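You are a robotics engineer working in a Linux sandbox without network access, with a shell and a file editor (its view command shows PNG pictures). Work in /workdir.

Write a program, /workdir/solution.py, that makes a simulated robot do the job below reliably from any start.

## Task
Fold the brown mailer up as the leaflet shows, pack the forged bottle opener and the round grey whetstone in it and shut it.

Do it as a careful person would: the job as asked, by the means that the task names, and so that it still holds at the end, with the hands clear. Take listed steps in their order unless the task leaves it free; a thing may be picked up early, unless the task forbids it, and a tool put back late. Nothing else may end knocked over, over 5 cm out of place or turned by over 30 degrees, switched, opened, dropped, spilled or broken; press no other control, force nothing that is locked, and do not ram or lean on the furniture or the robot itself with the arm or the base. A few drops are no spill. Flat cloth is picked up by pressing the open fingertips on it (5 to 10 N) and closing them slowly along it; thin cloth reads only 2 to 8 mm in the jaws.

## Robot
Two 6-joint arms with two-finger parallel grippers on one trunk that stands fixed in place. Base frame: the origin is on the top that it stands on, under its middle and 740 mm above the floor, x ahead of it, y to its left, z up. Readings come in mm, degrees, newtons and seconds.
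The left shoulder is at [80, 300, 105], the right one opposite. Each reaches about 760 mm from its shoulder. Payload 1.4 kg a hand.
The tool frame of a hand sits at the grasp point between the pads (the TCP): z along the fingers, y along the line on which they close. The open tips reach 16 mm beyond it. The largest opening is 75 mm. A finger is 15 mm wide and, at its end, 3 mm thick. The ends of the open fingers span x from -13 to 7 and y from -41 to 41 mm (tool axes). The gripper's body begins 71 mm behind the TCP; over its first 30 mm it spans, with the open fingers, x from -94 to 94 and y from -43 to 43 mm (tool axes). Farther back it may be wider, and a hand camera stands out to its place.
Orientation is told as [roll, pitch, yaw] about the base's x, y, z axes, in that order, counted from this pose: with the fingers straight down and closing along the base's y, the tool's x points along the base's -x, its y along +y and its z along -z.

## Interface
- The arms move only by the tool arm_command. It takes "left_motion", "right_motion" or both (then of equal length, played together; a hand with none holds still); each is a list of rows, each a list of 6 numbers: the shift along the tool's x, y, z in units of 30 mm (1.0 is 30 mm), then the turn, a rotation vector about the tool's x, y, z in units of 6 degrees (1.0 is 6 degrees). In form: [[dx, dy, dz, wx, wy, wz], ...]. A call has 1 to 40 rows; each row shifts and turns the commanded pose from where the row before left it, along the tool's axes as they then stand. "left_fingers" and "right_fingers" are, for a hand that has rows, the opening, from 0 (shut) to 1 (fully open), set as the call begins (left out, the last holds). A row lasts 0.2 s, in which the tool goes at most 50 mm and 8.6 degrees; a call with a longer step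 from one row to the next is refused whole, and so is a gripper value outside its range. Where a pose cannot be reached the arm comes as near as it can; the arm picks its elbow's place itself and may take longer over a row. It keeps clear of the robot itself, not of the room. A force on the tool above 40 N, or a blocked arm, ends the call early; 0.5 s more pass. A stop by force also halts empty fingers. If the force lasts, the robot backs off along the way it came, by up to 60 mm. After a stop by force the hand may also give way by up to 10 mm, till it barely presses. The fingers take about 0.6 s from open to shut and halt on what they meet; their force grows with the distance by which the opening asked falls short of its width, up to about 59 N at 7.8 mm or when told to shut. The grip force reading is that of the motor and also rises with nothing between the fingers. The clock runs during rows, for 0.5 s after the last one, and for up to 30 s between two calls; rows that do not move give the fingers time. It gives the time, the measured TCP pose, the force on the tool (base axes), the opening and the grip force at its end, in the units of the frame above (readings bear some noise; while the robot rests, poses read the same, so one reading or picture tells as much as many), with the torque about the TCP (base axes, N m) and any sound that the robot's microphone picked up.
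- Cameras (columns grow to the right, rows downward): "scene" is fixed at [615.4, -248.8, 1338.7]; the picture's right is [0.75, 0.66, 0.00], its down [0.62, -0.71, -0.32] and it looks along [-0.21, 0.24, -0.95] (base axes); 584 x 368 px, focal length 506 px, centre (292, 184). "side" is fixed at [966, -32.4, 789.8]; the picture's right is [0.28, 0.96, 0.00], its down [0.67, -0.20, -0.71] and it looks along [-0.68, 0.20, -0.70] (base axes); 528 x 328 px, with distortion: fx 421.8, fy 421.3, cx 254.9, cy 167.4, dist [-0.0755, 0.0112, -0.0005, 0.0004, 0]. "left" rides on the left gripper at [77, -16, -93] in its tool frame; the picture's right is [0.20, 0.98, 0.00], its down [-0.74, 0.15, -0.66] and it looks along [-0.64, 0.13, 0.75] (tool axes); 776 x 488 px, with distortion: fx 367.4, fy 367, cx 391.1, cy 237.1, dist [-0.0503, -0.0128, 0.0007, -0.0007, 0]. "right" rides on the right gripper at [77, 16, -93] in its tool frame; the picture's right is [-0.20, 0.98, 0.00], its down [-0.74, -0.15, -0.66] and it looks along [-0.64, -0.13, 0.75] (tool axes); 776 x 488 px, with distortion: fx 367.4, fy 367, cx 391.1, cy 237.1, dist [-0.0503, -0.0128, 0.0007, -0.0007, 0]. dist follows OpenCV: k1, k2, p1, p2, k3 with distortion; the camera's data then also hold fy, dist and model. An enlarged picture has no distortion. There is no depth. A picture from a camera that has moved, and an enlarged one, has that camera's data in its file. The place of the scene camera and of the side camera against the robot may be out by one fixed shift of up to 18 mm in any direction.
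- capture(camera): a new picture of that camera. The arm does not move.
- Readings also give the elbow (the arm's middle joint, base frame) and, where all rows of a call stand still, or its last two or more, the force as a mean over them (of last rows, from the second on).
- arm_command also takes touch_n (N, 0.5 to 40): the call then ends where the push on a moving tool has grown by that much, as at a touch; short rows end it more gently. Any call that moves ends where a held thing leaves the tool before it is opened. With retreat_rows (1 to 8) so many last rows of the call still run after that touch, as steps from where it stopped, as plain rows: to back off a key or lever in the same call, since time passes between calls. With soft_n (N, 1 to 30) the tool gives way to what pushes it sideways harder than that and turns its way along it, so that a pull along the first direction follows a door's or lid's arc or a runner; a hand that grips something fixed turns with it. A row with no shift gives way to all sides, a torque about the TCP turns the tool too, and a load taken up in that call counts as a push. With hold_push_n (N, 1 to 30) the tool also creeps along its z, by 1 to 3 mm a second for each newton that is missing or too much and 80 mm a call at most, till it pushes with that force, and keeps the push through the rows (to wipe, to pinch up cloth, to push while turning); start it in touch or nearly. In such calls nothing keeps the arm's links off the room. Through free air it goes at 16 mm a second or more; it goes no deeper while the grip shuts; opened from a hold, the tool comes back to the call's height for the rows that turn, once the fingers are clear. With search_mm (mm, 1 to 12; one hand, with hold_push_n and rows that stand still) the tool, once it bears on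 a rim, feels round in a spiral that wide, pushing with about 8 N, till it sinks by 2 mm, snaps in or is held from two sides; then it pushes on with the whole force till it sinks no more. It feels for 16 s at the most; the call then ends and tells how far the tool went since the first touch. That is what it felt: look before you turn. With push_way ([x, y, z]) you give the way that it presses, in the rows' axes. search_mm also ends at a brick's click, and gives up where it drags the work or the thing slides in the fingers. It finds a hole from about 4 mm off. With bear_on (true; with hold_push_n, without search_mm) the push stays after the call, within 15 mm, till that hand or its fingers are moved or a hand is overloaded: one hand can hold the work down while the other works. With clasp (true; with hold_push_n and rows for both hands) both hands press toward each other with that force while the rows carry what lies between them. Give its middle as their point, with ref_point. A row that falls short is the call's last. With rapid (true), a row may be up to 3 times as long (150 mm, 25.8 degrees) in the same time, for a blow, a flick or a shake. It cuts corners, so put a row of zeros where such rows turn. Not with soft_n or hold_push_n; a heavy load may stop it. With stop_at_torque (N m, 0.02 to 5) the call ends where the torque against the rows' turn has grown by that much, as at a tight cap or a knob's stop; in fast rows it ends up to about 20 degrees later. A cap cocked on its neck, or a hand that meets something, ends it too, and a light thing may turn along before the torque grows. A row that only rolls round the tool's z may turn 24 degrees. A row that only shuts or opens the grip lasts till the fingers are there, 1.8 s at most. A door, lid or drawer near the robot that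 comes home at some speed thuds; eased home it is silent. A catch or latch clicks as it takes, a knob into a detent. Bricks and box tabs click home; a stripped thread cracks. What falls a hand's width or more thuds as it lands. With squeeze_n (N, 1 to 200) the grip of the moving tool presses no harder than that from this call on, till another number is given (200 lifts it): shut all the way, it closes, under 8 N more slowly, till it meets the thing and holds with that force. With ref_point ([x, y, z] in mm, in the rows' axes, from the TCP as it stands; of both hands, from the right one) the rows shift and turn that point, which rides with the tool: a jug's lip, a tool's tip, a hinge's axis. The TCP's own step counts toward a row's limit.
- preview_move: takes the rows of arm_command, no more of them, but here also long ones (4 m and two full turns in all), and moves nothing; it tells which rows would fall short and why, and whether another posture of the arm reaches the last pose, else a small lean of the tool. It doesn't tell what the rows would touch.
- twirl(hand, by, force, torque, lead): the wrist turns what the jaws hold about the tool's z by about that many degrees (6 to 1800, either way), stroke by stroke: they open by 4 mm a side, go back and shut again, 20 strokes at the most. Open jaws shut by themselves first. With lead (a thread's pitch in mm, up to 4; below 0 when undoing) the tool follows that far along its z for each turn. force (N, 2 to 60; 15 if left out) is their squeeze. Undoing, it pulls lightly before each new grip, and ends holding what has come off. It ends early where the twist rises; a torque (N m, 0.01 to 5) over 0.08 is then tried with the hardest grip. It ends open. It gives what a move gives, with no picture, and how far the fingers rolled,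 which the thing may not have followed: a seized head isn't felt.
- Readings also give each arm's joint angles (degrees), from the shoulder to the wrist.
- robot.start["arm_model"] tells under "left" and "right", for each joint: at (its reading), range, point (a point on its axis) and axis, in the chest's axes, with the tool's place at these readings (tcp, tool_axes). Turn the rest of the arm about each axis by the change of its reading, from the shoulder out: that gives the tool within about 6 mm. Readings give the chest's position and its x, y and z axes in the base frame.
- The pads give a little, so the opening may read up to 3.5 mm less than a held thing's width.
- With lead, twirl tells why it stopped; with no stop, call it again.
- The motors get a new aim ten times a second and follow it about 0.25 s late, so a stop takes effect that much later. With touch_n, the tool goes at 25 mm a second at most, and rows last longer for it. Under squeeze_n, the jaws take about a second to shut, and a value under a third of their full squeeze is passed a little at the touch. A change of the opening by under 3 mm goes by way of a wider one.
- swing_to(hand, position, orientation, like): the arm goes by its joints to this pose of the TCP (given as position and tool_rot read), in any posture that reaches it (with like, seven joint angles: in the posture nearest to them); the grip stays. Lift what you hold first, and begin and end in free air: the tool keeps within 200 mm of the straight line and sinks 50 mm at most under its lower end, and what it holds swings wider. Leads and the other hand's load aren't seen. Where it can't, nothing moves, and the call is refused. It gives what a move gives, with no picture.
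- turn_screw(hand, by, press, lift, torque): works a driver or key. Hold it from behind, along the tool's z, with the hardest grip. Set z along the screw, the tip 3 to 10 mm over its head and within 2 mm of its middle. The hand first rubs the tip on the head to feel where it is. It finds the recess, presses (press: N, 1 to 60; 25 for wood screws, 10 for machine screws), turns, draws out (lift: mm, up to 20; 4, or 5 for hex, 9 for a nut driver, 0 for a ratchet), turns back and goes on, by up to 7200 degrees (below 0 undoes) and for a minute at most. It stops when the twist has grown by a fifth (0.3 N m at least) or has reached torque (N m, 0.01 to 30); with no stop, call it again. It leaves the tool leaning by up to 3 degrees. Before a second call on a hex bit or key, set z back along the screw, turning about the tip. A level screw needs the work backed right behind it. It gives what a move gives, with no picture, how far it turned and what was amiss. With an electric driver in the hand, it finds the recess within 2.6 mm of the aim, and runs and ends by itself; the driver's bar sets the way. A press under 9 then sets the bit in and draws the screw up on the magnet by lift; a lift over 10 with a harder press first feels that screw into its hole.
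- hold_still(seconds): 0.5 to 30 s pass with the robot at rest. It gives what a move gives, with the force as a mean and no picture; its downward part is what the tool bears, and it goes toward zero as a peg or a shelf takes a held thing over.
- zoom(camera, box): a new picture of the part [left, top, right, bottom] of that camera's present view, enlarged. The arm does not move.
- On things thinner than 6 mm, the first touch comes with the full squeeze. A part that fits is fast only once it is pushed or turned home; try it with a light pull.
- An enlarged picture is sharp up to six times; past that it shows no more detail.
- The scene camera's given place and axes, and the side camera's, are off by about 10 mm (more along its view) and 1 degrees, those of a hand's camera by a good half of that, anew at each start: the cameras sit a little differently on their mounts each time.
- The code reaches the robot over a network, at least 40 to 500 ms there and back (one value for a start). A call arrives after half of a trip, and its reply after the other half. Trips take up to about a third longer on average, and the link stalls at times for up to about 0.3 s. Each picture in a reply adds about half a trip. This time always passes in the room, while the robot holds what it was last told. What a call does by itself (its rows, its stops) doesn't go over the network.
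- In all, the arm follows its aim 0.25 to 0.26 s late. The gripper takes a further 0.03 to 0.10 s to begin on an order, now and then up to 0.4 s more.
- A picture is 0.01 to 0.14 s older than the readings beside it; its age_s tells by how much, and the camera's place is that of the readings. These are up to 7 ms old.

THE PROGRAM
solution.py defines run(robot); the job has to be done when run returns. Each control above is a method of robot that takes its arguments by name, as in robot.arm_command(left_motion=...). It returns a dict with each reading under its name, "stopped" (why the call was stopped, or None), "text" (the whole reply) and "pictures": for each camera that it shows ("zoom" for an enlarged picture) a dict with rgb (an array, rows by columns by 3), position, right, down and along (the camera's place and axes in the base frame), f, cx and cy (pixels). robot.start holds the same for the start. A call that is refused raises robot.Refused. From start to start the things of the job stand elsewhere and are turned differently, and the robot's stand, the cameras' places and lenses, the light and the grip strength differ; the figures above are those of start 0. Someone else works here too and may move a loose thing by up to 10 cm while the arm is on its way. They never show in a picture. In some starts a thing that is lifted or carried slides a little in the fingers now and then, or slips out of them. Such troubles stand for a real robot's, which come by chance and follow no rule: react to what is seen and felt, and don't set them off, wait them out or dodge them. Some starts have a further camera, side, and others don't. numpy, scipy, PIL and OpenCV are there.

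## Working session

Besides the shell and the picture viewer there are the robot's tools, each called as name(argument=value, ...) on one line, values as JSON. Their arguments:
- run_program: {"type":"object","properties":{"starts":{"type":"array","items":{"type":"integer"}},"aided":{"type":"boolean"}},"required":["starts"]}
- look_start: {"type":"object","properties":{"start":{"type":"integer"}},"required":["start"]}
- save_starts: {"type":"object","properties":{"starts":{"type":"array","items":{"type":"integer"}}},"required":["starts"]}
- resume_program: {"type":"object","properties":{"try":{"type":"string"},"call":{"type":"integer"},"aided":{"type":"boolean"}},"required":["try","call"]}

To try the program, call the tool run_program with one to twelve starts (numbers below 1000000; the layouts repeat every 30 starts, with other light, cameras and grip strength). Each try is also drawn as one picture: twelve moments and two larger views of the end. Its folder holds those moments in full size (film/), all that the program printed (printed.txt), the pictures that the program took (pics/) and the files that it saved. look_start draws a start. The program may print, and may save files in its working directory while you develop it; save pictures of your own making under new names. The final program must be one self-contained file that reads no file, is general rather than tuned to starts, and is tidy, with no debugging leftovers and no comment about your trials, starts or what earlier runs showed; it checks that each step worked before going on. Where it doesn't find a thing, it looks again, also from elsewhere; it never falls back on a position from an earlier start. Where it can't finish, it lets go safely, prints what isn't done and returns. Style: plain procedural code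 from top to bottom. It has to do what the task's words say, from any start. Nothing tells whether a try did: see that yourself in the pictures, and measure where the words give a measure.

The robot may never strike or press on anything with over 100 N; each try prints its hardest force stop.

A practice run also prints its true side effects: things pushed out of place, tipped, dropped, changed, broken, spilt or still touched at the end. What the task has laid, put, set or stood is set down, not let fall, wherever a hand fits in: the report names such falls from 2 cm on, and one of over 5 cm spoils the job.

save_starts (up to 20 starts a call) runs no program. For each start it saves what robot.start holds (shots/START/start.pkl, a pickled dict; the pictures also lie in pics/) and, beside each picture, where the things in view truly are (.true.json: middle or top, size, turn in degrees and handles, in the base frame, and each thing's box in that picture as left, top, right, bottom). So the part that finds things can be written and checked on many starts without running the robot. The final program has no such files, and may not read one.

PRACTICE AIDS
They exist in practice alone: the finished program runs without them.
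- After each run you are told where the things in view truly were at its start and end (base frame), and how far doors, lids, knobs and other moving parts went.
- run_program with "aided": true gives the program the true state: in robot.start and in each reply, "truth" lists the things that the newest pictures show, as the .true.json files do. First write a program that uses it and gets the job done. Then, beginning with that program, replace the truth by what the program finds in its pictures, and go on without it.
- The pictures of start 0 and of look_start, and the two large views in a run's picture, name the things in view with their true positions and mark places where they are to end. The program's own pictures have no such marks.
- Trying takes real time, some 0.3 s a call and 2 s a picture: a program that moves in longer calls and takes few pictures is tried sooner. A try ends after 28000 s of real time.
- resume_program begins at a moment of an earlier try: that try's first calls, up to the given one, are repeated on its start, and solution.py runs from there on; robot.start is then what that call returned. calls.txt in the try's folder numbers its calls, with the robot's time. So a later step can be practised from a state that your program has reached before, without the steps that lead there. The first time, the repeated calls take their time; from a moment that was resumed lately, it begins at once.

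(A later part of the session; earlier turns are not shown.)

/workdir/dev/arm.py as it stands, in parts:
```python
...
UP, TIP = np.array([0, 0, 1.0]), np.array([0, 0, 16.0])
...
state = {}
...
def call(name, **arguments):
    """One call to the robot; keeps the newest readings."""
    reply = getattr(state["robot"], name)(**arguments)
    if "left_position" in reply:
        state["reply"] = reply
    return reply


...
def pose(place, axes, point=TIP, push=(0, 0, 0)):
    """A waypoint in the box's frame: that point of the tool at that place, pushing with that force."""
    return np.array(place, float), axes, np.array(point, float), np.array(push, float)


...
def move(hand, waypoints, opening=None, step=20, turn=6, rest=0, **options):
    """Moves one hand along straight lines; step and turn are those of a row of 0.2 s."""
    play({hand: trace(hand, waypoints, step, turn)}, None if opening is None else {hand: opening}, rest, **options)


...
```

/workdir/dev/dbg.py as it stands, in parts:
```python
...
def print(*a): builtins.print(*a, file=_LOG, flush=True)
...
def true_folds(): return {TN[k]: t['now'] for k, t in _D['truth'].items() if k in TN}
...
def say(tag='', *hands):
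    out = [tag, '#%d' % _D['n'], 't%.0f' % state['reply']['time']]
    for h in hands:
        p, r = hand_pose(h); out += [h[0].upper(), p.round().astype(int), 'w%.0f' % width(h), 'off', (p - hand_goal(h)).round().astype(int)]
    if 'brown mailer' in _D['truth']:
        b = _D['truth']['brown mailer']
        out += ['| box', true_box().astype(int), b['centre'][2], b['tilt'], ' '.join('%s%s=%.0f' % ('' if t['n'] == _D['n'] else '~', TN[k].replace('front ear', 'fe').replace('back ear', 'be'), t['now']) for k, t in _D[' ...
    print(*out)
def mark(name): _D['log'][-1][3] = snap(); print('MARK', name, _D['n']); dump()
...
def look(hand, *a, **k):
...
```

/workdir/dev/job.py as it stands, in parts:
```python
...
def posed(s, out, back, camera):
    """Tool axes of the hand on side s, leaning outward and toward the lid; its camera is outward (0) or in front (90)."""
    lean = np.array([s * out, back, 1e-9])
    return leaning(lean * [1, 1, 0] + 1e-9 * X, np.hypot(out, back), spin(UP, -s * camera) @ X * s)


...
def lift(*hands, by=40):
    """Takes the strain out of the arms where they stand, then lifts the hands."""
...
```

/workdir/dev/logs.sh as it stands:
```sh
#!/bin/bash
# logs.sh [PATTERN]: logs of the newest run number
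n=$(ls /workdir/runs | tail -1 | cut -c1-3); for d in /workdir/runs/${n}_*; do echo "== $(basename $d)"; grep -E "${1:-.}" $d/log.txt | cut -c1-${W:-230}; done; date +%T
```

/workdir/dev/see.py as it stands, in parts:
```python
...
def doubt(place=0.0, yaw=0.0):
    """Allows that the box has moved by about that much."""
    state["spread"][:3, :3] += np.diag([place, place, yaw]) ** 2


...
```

View /workdir/tmp/a.png

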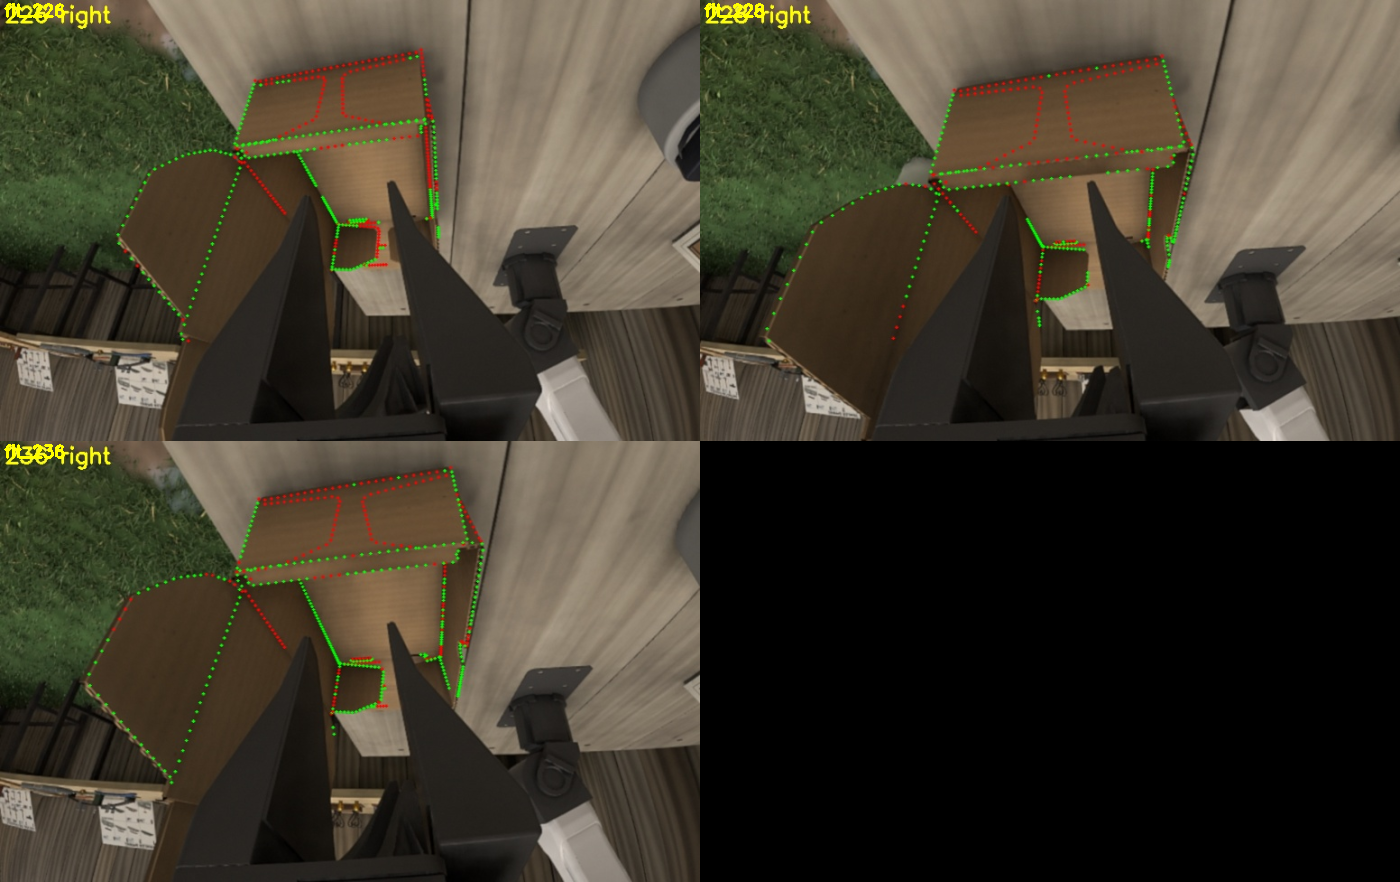

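```bash
cd /workdir; cat > dev/e23.py <<'E'
def fine(tag, t='+'):
    F=true_folds(); print('      ', tag, ' '.join('%s=%.1f'%(k,F[k+t]) for k in ('outer','top','inner')), state['reply']['right_contact_force'])
def trial():
    s=1; hand='right'; tag='+'
    A=posed(1,2,-8,0)
    move(hand,[pose([91,0,75],A)],0); doubt(2,1); look(hand,{'front':3,'back':3})
    for f in (0,5,10,15,20,26,32):
        move(hand,[pose([90,0,62],A,push=-f*UP)],step=5); say('press %d'%f,hand); fine('')
    lift(hand); say('off',hand); fine('')
    call('hold_still',seconds=10); fine('')
    look(hand,{'front':6,'back':6}); say('later'); mark('side+')
E
python3 dev/build.py e23 043_start26:236
```

```text
043_start26 call 236 capture
```

resume_program(try="043_start26", call=236, aided=true)

```text
start 26: the program ran to its end; ended at 417 s after 12 calls; force stops 0; side effects: none; picture: runs/044_start26/film.png
truly, at the start (base frame, mm): brown mailer middle [181.0, 28.0, 2.0], turned 66.0 degrees; forged bottle opener middle [218.0, -428.0, 9.0], turned -115.0 degrees; brown mailer inside top [177.0, 30.0, 3.0], turned 66.0 degrees; round grey whetstone middle [204.0, 360.0, 9.0], turned 132.0 degrees; brown mailer right inner wall middle [260.0, 204.0, 2.0], turned to 0.0 degrees (shut 90.0, open 0.0); brown mailer right wall top middle [247.0, 175.0, 2.0], turned to 0.0 degrees (shut 90.0, open 0.0); brown mailer right front ear middle [302.0, 103.0, 2.0], turned to -0.0 degrees (shut 90.0, open 0.0); brown mailer right outer wall middle [233.0, 145.0, 2.0], turned to -0.0 degrees (shut 90.0, open 0.0); brown mailer right back ear middle [155.0, 169.0, 2.0], turned to 0.0 degrees (shut 90.0, open 0.0); brown mailer front wall middle [255.0, -5.0, 2.0],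 turned to -0.0 degrees (shut 90.0, open 0.0); brown mailer right lid wing middle [77.0, 194.0, 2.0], turned to 0.0 degrees (shut 90.0, open 0.0); brown mailer left front ear middle [206.0, -112.0, 2.0], turned to -0.0 degrees (shut 90.0, open 0.0); brown mailer left inner wall middle [101.0, -148.0, 2.0], turned to 0.0 degrees (shut 90.0, open 0.0); brown mailer back wall middle [106.0, 62.0, 2.0], turned to -0.0 degrees (shut 90.0, open 0.0); brown mailer left wall top middle [115.0, -118.0, 2.0], turned to 0.0 degrees (shut 90.0, open 0.0); brown mailer left outer wall middle [128.0, -89.0, 2.0], turned to -0.0 degrees (shut 90.0, open 0.0)
truly, at the end (base frame, mm): brown mailer middle [246.0, 60.0, 2.0], turned -89.0 degrees; forged bottle opener middle [218.0, -428.0, 9.0], turned -115.0 degrees; brown mailer inside top [250.0, 60.0, 3.0], turned -89.0 degrees; round grey whetstone middle [204.0, 360.0, 9.0], turned 132.0 degrees; brown mailer right wall top middle [248.0, -35.0, 61.0], turned to 85.1 degrees (shut 90.0, open 0.0); brown mailer right lid wing middle [310.0, -48.0, 111.0], turned to 0.2 degrees (shut 90.0, open 0.0); brown mailer right inner wall middle [248.0, -31.0, 32.0], turned to 94.2 degrees (shut 90.0, open 0.0); brown mailer right outer wall middle [248.0, -38.0, 31.0], turned to 89.5 degrees (shut 90.0, open 0.0); brown mailer right front ear middle [214.0, -35.0, 32.0], turned to 89.4 degrees (shut 90.0, open 0.0); brown mailer right back ear middle [280.0, -35.0, 32.0], turned to 89.4 degrees (shut 90.0, open 0.0); brown mailer left lid wing middle [307.0, 170.0, 111.0], turned to 0.3 degrees (shut 90.0, open 0.0); brown mailer left inner wall middle [243.0, 253.0, 7.0], turned to 1.1 degrees (shut 90.0, open 0.0); brown mailer lid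 middle [309.0, 61.0, 111.0], turned to 0.1 degrees (shut 90.0, open 0.0); brown mailer left wall top middle [244.0, 221.0, 4.0], turned to 1.0 degrees (shut 90.0, open 0.0); brown mailer front wall middle [190.0, 59.0, 31.0], turned to 83.0 degrees (shut 90.0, open 0.0); brown mailer left front ear middle [211.0, 160.0, 32.0], turned to 76.4 degrees (shut 90.0, open 0.0)
truly, parts that move: brown mailer right inner wall turns from 90 (shut) to 0 (open) degrees: 0 at the start, 0 to 105.5 on the way, 94.2 at the end; brown mailer right wall top turns from 90 (shut) to 0 (open) degrees: 0 at the start, 0 to 85.3 on the way, 85.1 at the end; brown mailer right front ear turns from 90 (shut) to 0 (open) degrees: -0 at the start, -0 to 89.7 on the way, 89.4 at the end; brown mailer right outer wall turns from 90 (shut) to 0 (open) degrees: -0 at the start, -0 to 89.8 on the way, 89.5 at the end; brown mailer right back ear turns from 90 (shut) to 0 (open) degrees: 0 at the start, 0 to 89.5 on the way, 89.4 at the end; brown mailer front wall turns from 90 (shut) to 0 (open) degrees: -0 at the start, -0 to 85.3 on the way, 83 at the end; brown mailer right lid wing turns from 90 (shut) to 0 (open) degrees: 0 at the start, 0 to 0.2 on the way, 0.2 at the end; brown mailer left front ear turns from 90 (shut) to 0 (open) degrees: -0 at the start, -0 to 76.4 on the way, 76.4 at the end
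```

```bash
cd /workdir; W=110 dev/logs.sh
```

```text
== 044_start26
   look right 238 good 249 0.68 chg [-0.7  0.   0.3 -0.   0.  -1.4] box [241.8  56.2 -89.5] dq [-1.2 -0.4  1.6
press 0 #239 t399 R [91  0 63] w0 off [1 0 1] | box [246  60 -89] 2.0 0 top+=75 fe+=89 inner+=104 outer+=90 in
        outer=89.7 top=74.8 inner=104.3 [-0.1, -0.3, 2.8]
press 5 #240 t400 R [91 -1 62] w0 off [ 1 -1  0] | box [246  60 -89] 2.0 0 top+=77 fe+=89 inner+=102 outer+=90
        outer=89.6 top=77.3 inner=101.8 [0.5, 1.0, 5.0]
   REMARK 241 ['heard: click, click']
press 10 #241 t401 R [91 -1 61] w0 off [ 1 -1 -1] | box [246  60 -89] 2.0 0 top+=80 fe+=90 inner+=99 outer+=90
        outer=89.6 top=80.5 inner=98.7 [1.0, 0.8, 10.7]
press 15 #242 t402 R [90 -2 61] w0 off [ 0 -2 -1] | box [246  60 -89] 2.0 0 top+=80 fe+=90 inner+=99 outer+=90
        outer=89.6 top=80.5 inner=98.7 [-0.2, -0.5, 13.3]
press 20 #243 t402 R [90 -2 60] w0 off [ 0 -2 -2] | box [246  60 -89] 2.0 0 top+=80 fe+=90 inner+=99 outer+=90
        outer=89.6 top=80.5 inner=98.7 [0.5, -0.2, 17.3]
press 26 #244 t403 R [90 -2 59] w0 off [ 0 -2 -3] | box [246  60 -89] 2.0 0 top+=83 fe+=90 inner+=97 outer+=90
        outer=89.6 top=83.2 inner=97.2 [0.6, 0.1, 21.1]
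press 32 #245 t404 R [91 -4 55] w0 off [ 1 -4 -7] | box [246  60 -89] 2.0 0 top+=85 fe+=90 inner+=95 outer+=90
        outer=89.6 top=85.3 inner=95.1 [0.6, -0.2, 25.6]
off #246 t406 R [92 -4 94] w0 off [ 0  0 -1] | box [246  60 -89] 2.0 0 top+=85 fe+=89 inner+=94 outer+=90 inne
        outer=89.5 top=85.1 inner=94.2 [-0.1, 1.2, -1.0]
        outer=89.5 top=85.1 inner=94.2 [0.3, 0.2, -0.7]
   look right 248 good 250 0.60 chg [-0.2  0.  -0.3 -0.1  0.3  0. ] box [241.7  56.  -89.3] dq [-1.3 -0.4  1.6
later #248 t416 | box [246  60 -89] 2.0 0 top+=85 fe+=89 inner+=94 outer+=90 inner-=1 be+=89 top-=1 fe-=76 ~be
MARK side+ 248
19:27:16
```

```bash
cd /workdir; ls runs/044_start26/pics runs/042_start26/pics runs/043_start26/pics; python3 - <<'E'
import cv2,glob,numpy as np
a=cv2.imread(sorted(glob.glob('runs/044_start26/pics/*right.png'))[0]); b=cv2.imread(sorted(glob.glob('runs/042_start26/pics/*right.png'))[1])
A=cv2.resize(a[30:280,230:600],None,fx=2.4,fy=2.4,interpolation=cv2.INTER_CUBIC); B=cv2.resize(b[0:250,290:500],None,fx=2.4,fy=2.4,interpolation=cv2.INTER_CUBIC)
cv2.imwrite('tmp/a.png',np.clip(np.hstack([A,B])*1.4,0,255))
E
cat dev/vt.py
```

```text
runs/042_start26/pics:
256_right.json
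256_right.png
257_left.json
257_left.png
259_right.json
259_right.png
269_right.json
269_right.png
270_left.json
270_left.png

runs/043_start26/pics:
272_left.json
272_left.png
274_right.json
274_right.png
276_right.json
276_right.png
285_right.json
285_right.png

runs/044_start26/pics:
287_right.json
287_right.png
289_right.json
289_right.png
299_right.json
299_right.png
import sys,json,re,pickle,glob,os,time
exec(open('/workdir/dev/model.py').read()+open('/workdir/dev/fit.py').read())
np.set_printoptions(precision=1,suppress=True,linewidth=200)
def load(f):
    p=json.load(open(f.replace('.png','.json')))
    for k in ('position','right','down','along','dist'):
        if k in p: p[k]=np.array(p[k],float)
    p['rgb']=cv2.imread(f)[:,:,::-1].copy(); return p
def tobox(p,c,yaw):
    B=spin((0,0,1),-yaw); return moved(p,B,-B@np.array([c[0],c[1],0.]),np.zeros(3))
def draw(r):
    im=r['camera']['rgb'][:,:,::-1].copy()
    for u,g in zip(*r['marks']): cv2.circle(im,(int(round(u[0]*16)),int(round(u[1]*16))),20,(0,255,0) if g else (0,0,255),-1,cv2.LINE_AA,4)
    return im
def tile(ims,cols,w,out='/workdir/tmp/s.png'):
    ims=[cv2.resize(i,(w,int(w*0.63)),interpolation=cv2.INTER_AREA) for i in ims]
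    while len(ims)%cols: ims.append(ims[0]*0)
    cv2.imwrite(out,np.vstack([np.hstack(ims[i:i+cols]) for i in range(0,len(ims),cols)]))
def campose(p,h):
    M=np.stack([p['right'],p['down'],p['along']],1)
    s=1 if h=='left' else -1
    K=np.array([[0.2*s,0.98,0],[-0.74,0.15*s,-0.66],[-0.64,0.13*s,0.75]]).T
    u,_,v=np.linalg.svd(M@K.T); R=u@v
    return p['position']-R@np.array([77,-16*s,-93]),R[ WARN:0@0.087] global loadsave.cpp:1063 imwrite_ Unsupported depth image for selected encoder is fallbacked to CV_8U.
```

View /workdir/tmp/a.png

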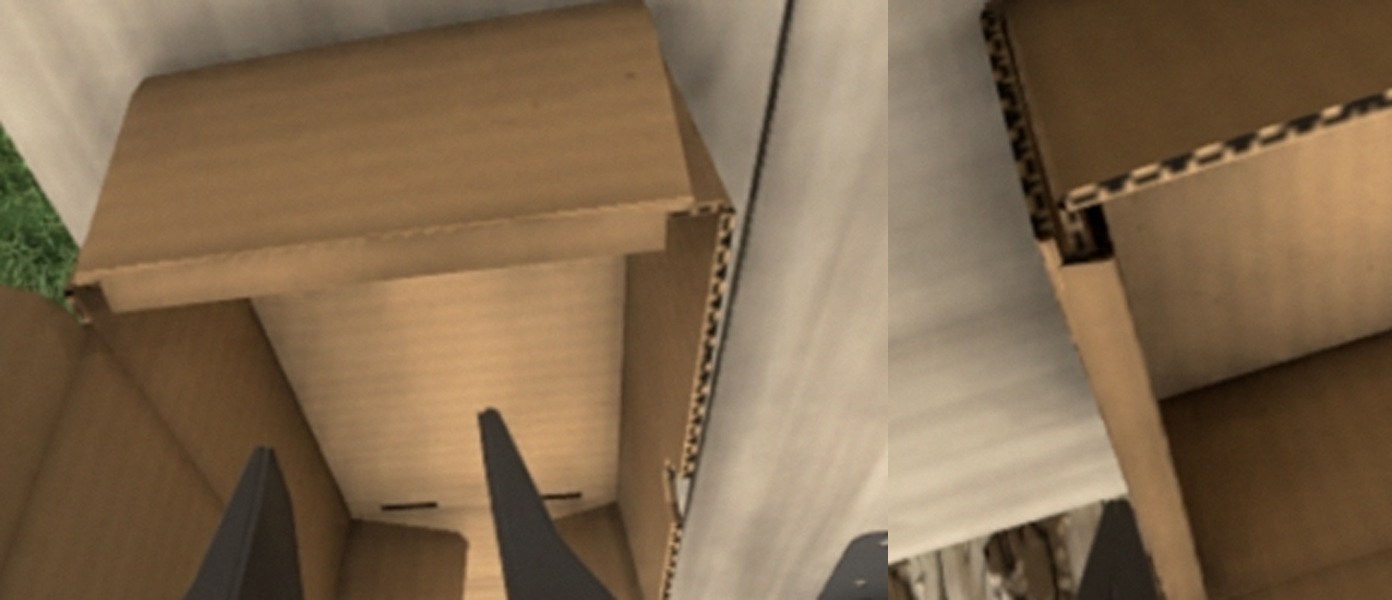

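```bash
cd /workdir; ls; ls dev; wc -l dev/*.py; cat dev/model.py dev/fit.py
```

```text
dev
pics
runs
shots
solution.py
start0
tmp
an.py
arm.py
build.py
clear.py
dbg.py
dry.py
e1.py
e10.py
e11.py
e12.py
e13.py
e14.py
e15.py
e16.py
e17.py
e18.py
e19.py
e2.py
e20.py
e21.py
e22.py
e23.py
e3.py
e4.py
e5.py
e6.py
e7.py
e8.py
e9.py
find.py
fit.py
fold.py
job.py
kin.py
last.sh
lib0.py
logs.sh
model.py
opt.py
rep.py
see.py
selfc.py
selffit.py
sheet.py
sim.py
util.py
vt.py
    12 dev/an.py
   231 dev/arm.py
    28 dev/build.py
    34 dev/clear.py
    53 dev/dbg.py
    29 dev/dry.py
    22 dev/e1.py
    16 dev/e10.py
     4 dev/e11.py
     7 dev/e12.py
    15 dev/e13.py
    45 dev/e14.py
    26 dev/e15.py
     6 dev/e16.py
     5 dev/e17.py
    20 dev/e18.py
    11 dev/e19.py
    17 dev/e2.py
     6 dev/e20.py
    22 dev/e21.py
    22 dev/e22.py
    11 dev/e23.py
    17 dev/e3.py
    30 dev/e4.py
    15 dev/e5.py
    13 dev/e6.py
    16 dev/e7.py
    21 dev/e8.py
    17 dev/e9.py
    77 dev/find.py
   100 dev/fit.py
   214 dev/fold.py
   212 dev/job.py
    24 dev/kin.py
    98 dev/lib0.py
   133 dev/model.py
    37 dev/opt.py
    12 dev/rep.py
   124 dev/see.py
    20 dev/selfc.py
    48 dev/selffit.py
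     9 dev/sheet.py
   142 dev/sim.py
    27 dev/util.py
    24 dev/vt.py
  2072 total
import numpy as np
import cv2
from scipy.optimize import least_squares
from scipy.spatial.transform import Rotation


def spin(axis, degrees):
    """Rotation matrix about an axis."""
    axis = np.asarray(axis, float)
    return Rotation.from_rotvec(axis / np.linalg.norm(axis) * np.radians(degrees)).as_matrix()


def unit(v):
    v = np.asarray(v, float)
    return v / np.linalg.norm(v)


def mirrored(half):
    """A whole outline from its half on the +x side."""
    return half + [(-x, y) for x, y in reversed(half)]


# The mailer's cut, lying flat: x along the box, y toward the lid. A panel has a
# parent, a point on its crease, the way it lies from that crease, and an outline.
CARD = 3.0
PANELS = {
    "base": (None, (0, 0), (0, 1), mirrored([(98.3, -52.5), (98.3, 52.5)])),
    "front": ("base", (0, -52.5), (0, -1), mirrored([(95.2, -111.1), (95.2, -52.5)])),
    "back": ("base", (0, 52.5), (0, 1), mirrored([(95.2, 52.5), (95.2, 111.4)])),
    "lid": ("back", (0, 111.4), (0, 1), mirrored([(87.6, 111.4), (87.6, 213.3)])),
    "tuck": ("lid", (0, 213.3), (0, 1), mirrored(
        [(82.4, 213.3), (82.4, 245), (80.4, 254), (74.5, 261.5), (61.5, 265.5)])),
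}
EAR = [(95.2, 55.5), (139.7, 55.8), (142.9, 58.9), (142.9, 93.2), (118.2, 107.5), (95.2, 109)]
for tag, sx in (("+", 1), ("-", -1)):
    for name, parent, crease, outline in (
            ("front ear", "front", 95.2, [(x, -y) for x, y in reversed(EAR)]),
            ("back ear", "back", 95.2, EAR),
            ("outer", "base", 98.3, [(98.3, -53.4), (157.4, -53.5), (157.4, 53.5), (98.3, 53.4)]),
            ("top", "outer" + tag, 157.4, [(157.4, -49.6), (164.1, -49.3), (164.1, 49.3), (157.4, 49.6)]),
            ("inner", "top" + tag, 164.1, [(164.1, -49.3), (220.5, -46.5), (220.5, 46.5), (164.1, 49.3)]),
            ("wing", "lid", 87.6, [(87.6, 114), (96.5, 115.3), (111.4, 124.2), (124.8, 138.6),
                                   (136.6, 157.1), (136.7, 188.3), (87.6, 206.1)])):
        PANELS[name + tag] = (parent, (sx * crease, 0), (sx, 0), [(sx * x, y) for x, y in outline][::sx])
NAMES = list(PANELS)
SLOTS = [[(sx * 89.2, sy * 16.5), (sx * 94, sy * 16.5), (sx * 94, sy * 38.5), (sx * 89.2, sy * 38.5)][::-sx * sy]
         for sx in (1, -1) for sy in (1, -1)]
NOTCH = [(-10.8 * np.cos(a), -111.1 + 10.8 * np.sin(a)) for a in np.linspace(0.1, np.pi - 0.1, 6)]


def panel_frames(folds):
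    """Each panel's turn and shift from the flat cut, for fold angles in degrees."""
    turns, shifts = np.tile(np.eye(3), (len(NAMES), 1, 1)), np.zeros((len(NAMES), 3))
    for i, name in enumerate(NAMES[1:], 1):
        parent, (px, py), (dx, dy), _ = PANELS[name]
        j, a = NAMES.index(parent), np.radians(folds.get(name, 0.0))
        k = np.array([[0, 0, -dx], [0, 0, -dy], [dx, dy, 0.0]])
        turn = np.eye(3) + np.sin(a) * k + (1 - np.cos(a)) * k @ k
        pivot = np.array([px, py, CARD / 2])
        turns[i], shifts[i] = turns[j] @ turn, shifts[j] + turns[j] @ (pivot - turn @ pivot)
    return turns, shifts


def inside(name, xy, margin=0.0):
    """Which flat points lie within a panel's outline."""
    a = np.array(PANELS[name][3], float)
    e = np.roll(a, -1, 0) - a
    n = np.stack([e[:, 1], -e[:, 0]], 1) / np.linalg.norm(e, axis=1)[:, None]
    return np.all(xy @ n.T - np.sum(a * n, 1) < margin, axis=-1)


def edge_samples(step):
    """Points along cut edges and creases: panel, place, outward normal, panel beyond a crease or -1."""
    rows = []
    loops = [(i, PANELS[name][3] + PANELS[name][3][:1]) for i, name in enumerate(NAMES)]
    loops += [(0, slot + slot[:1]) for slot in SLOTS] + [(1, NOTCH)]
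    for i, loop in loops:
        for a, b in zip(np.array(loop[:-1], float), np.array(loop[1:], float)):
            length = np.linalg.norm(b - a)
            normal = np.array([b[1] - a[1], a[0] - b[0]]) / length
            count = int(round(length / step))
            for t in (np.arange(count) + 0.5) / max(count, 1):
                p = a + t * (b - a)
                beyond = [j for j, other in enumerate(NAMES) if j != i and inside(other, p + 0.7 * normal)]
                if NAMES[i] == "front" and loop is not NOTCH and p[1] < -110 and abs(p[0]) < 12:
                    continue
                if beyond and PANELS[NAMES[beyond[0]]][0] != NAMES[i]:
                    continue
                rows.append((i, *p, *normal, beyond[0] if beyond else -1))
    rows = np.array(rows)
    return rows[:, 0].astype(int), rows[:, 1:3], rows[:, 3:5], rows[:, 5].astype(int)


def project(pic, points):
    """Pixels of points, and their depths."""
    d = (np.asarray(points, float) - pic["position"]) @ np.stack([pic["right"], pic["down"], pic["along"]], 1)
    z = np.maximum(d[..., 2], 1e-3)
    x, y = d[..., 0] / z, d[..., 1] / z
    if "dist" in pic:
        k1, k2, p1, p2, k3 = pic["dist"]
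        r2 = np.minimum(x * x + y * y, 2.2)
        k = 1 + r2 * (k1 + r2 * (k2 + r2 * k3))
        x, y = x * k + 2 * p1 * x * y + p2 * (r2 + 2 * x * x), y * k + p1 * (r2 + 2 * y * y) + 2 * p2 * x * y
    return np.stack([pic["cx"] + pic["f"] * x, pic["cy"] + pic.get("fy", pic["f"]) * y], -1), d[..., 2]


def rays(pic, pixels):
    """Directions in which pixels look."""
    k = np.array([[pic["f"], 0, pic["cx"]], [0, pic.get("fy", pic["f"]), pic["cy"]], [0, 0, 1]], float)
    xy = cv2.undistortPoints(np.asarray(pixels, float).reshape(-1, 1, 2), k, np.asarray(pic.get("dist", np.zeros(5)), float))[:, 0]
    return xy[:, :1] * pic["right"] + xy[:, 1:] * pic["down"] + pic["along"]


def moved(pic, turn, shift, about):
    """The picture with its camera turned about a point and shifted."""
    out = dict(pic)
    out["position"] = about + turn @ (pic["position"] - about) + shift
    for key in ("right", "down", "along"):
        out[key] = turn @ pic[key]
    return out


def sample(image, uv):
    """Values of an image at pixels of any shape."""
    flat = uv.reshape(-1, uv.shape[-2], 2).astype(np.float32)
    out = cv2.remap(image, flat[..., 0], flat[..., 1], cv2.INTER_LINEAR, borderMode=cv2.BORDER_REPLICATE)
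    return out.reshape(uv.shape[:-1] + image.shape[2:])


def tint(rgb):
    """Log brightness and two log colour ratios."""
    g = np.log(rgb.astype(np.float32) + 6)
    return np.stack([g.mean(-1), g[..., 0] - g[..., 1], g[..., 1] - g[..., 2]], -1)


EDGES = edge_samples(4.0)


def hidden(eye, points, own, turns, shifts):
    """Which points (box frame) lie behind some panel other than their own."""
    out = np.zeros(len(points), bool)
    for i, name in enumerate(NAMES):
        e, p = (eye - shifts[i]) @ turns[i], (points - shifts[i]) @ turns[i]
        t = (CARD / 2 - e[2]) / np.where(np.abs(p[:, 2] - e[2]) < 1e-6, 1e-6, p[:, 2] - e[2])
        hit = e[:2] + t[:, None] * (p[:, :2] - e[:2])
        out |= (own != i) & (t > 0) & (t < 1) & inside(name, hit, 0.5) & (np.abs(p[:, 2] - CARD / 2) > 1.6)
    return out


def fit_view(pic, folds, loose, turn_sd, shift_sd, about, reaches=(40, 24, 12, 6, 4, 3), block=None):
    """Fits a camera (given in the box's frame) and the loose folds {name: spread} to the edges in a picture."""
    panel, xy, normal, beyond = EDGES
    colour = tint(cv2.GaussianBlur(pic["rgb"], (0, 0), 0.8))
    height, width = colour.shape[:2]
    keys = list(loose)
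    spread = np.concatenate([np.broadcast_to(turn_sd, 3), np.broadcast_to(shift_sd, 3), [loose[k] for k in keys]])
    x = np.zeros(len(spread))

    def state(x):
        turn = Rotation.from_rotvec(np.radians(x[:3])).as_matrix()
        return moved(pic, turn, x[3:6], about), {**folds, **{k: folds.get(k, 0) + d for k, d in zip(keys, x[6:])}}

    def place(x, flat, index):
        cam, f = state(x)
        turns, shifts = panel_frames(f)
        return project(cam, np.einsum("nij,nj->ni", turns[index], flat) + shifts[index])

    brown = None
    for reach in reaches:
        cam, f = state(x)
        turns, shifts = panel_frames(f)
        eyes = np.einsum("nji,nj->ni", turns, cam["position"] - shifts)
        face = np.where(eyes[:, 2] > CARD / 2, CARD, 0.0)
        flat = np.c_[xy, face[panel]]
        uv, depth = place(x, flat, panel)
        along = place(x, flat + np.c_[-normal[:, 1], normal[:, 0], 0 * depth], panel)[0] - uv
        inward = place(x, flat - np.c_[normal, 0 * depth], panel)[0] - uv
        across = np.stack([along[:, 1], -along[:, 0]], 1) / (np.linalg.norm(along, axis=1)[:, None] + 1e-9)
        across *= -np.sign(np.sum(across * inward, 1))[:, None]
        scale = -np.sum(across * inward, 1)
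        points = np.einsum("nij,nj->ni", turns[panel], flat) + shifts[panel]
        ok = (depth > 30) & (uv[:, 0] > 3) & (uv[:, 0] < width - 4) & (uv[:, 1] > 3) & (uv[:, 1] < height - 4)
        ok &= ~hidden(cam["position"], points, panel, turns, shifts) & (scale > 0.12 * pic["f"] / np.maximum(depth, 1))
        if block is not None:
            ok &= sample(block, uv[None])[0] == 0
        if ok.sum() < 12:
            return None
        index, flat, uv, across, scale, crease = panel[ok], flat[ok], uv[ok], across[ok], scale[ok], beyond[ok]
        steps = np.arange(-reach - 8, reach + 8.1, 1.0)
        line = sample(colour, uv[:, None] + across[:, None] * steps[None, :, None])
        if brown is None or reach < 20:
            within = sample(colour, (uv - across * np.minimum(8 * scale, 25)[:, None])[None])[0]
            warm = within[within[:, 1] > 0.02]
            if len(warm) < 8:
                return None
            warm = warm[warm[:, 1] + warm[:, 2] >= np.percentile(warm[:, 1] + warm[:, 2], 40)]
            brown = np.median(warm, 0)
        like = np.clip(1.3 - np.hypot((line[..., 1] - brown[1]) / 0.16, (line[..., 2] - brown[2]) / 0.22), 0, 1)
        like *= np.clip((line[..., 0] - brown[0] + 1.3) / 0.4, 0, 1)
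        n = 2 * reach + 1

        def mean(a, lo, hi):
            return np.mean([a[:, 8 + k:8 + k + n] for k in range(lo, hi + 1)], 0)

        wide = 7 if reach > 15 else 3
        card_in, card_out = mean(like, -wide, -1), mean(like, 1, wide)
        jump = mean(line, 1, 1) - mean(line, -1, -1)
        sharp = np.sqrt(jump[..., 0] ** 2 + 2 * jump[..., 1] ** 2 + 2 * jump[..., 2] ** 2)
        valley = np.minimum(mean(line[..., 0], -8, -5), mean(line[..., 0], 5, 8)) - mean(line[..., 0], -1, 1)
        bent = np.array([j >= 0 and abs(f.get(NAMES[j], 0)) > 20 for j in crease])
        cut = np.clip(card_in - card_out, 0, 1) if reach > 15 else np.minimum(sharp * 4, 1 + sharp / 4) * card_in
        score = np.where((crease < 0)[:, None], cut,
                         np.where(bent[:, None], np.minimum(sharp * 6, 1 + sharp / 4), np.clip(valley * 12, 0, 2)) * card_in * card_out)
        offsets = steps[8:8 + n]
        best = np.argmax(score * np.exp(-0.5 * (offsets / reach) ** 2), 1)
        rows = np.arange(len(best))
        a, b, c = (score[rows, np.clip(best + k, 0, n - 1)] for k in (-1, 0, 1))
        found = offsets[best] + np.clip(0.5 * (a - c) / np.minimum(a - 2 * b + c, -1e-6), -0.5, 0.5)
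        weight = np.clip((b - 0.2) / 0.5, 0, 1) * (best > 0) * (best < n - 1) * np.where(crease < 0, 1.0, 0.4)
        target = uv + across * found[:, None]
        for tight in (0.6, 0.35, 0.25):
            now = place(x, flat, index)[0]
            miss = np.sum((target - now) * across, 1)
            slope = np.stack([np.sum((place(x + 0.05 * e, flat, index)[0] - now) * across, 1) / 0.05 for e in np.eye(len(x))], 1)
            noise = max(tight * reach, 1.0)
            w = weight / (1 + (miss / noise) ** 2) ** 2 / (2.5 * noise) ** 2
            info = slope.T @ (slope * w[:, None]) + np.diag(1 / spread ** 2)
            x += np.linalg.solve(info, slope.T @ (w * miss) - x / spread ** 2)
    cam, f = state(x)
    good = (np.abs(miss) < 1.5) & (weight > 0.2)
    return {"camera": cam, "folds": f, "change": x, "cover": np.linalg.inv(info), "sd": np.sqrt(np.diag(np.linalg.inv(info))), "good": int(good.sum()),
            "share": good.mean(), "seen": np.bincount(index, minlength=len(NAMES)),
            "hits": np.bincount(index[good], minlength=len(NAMES)), "marks": (now, good)}
```

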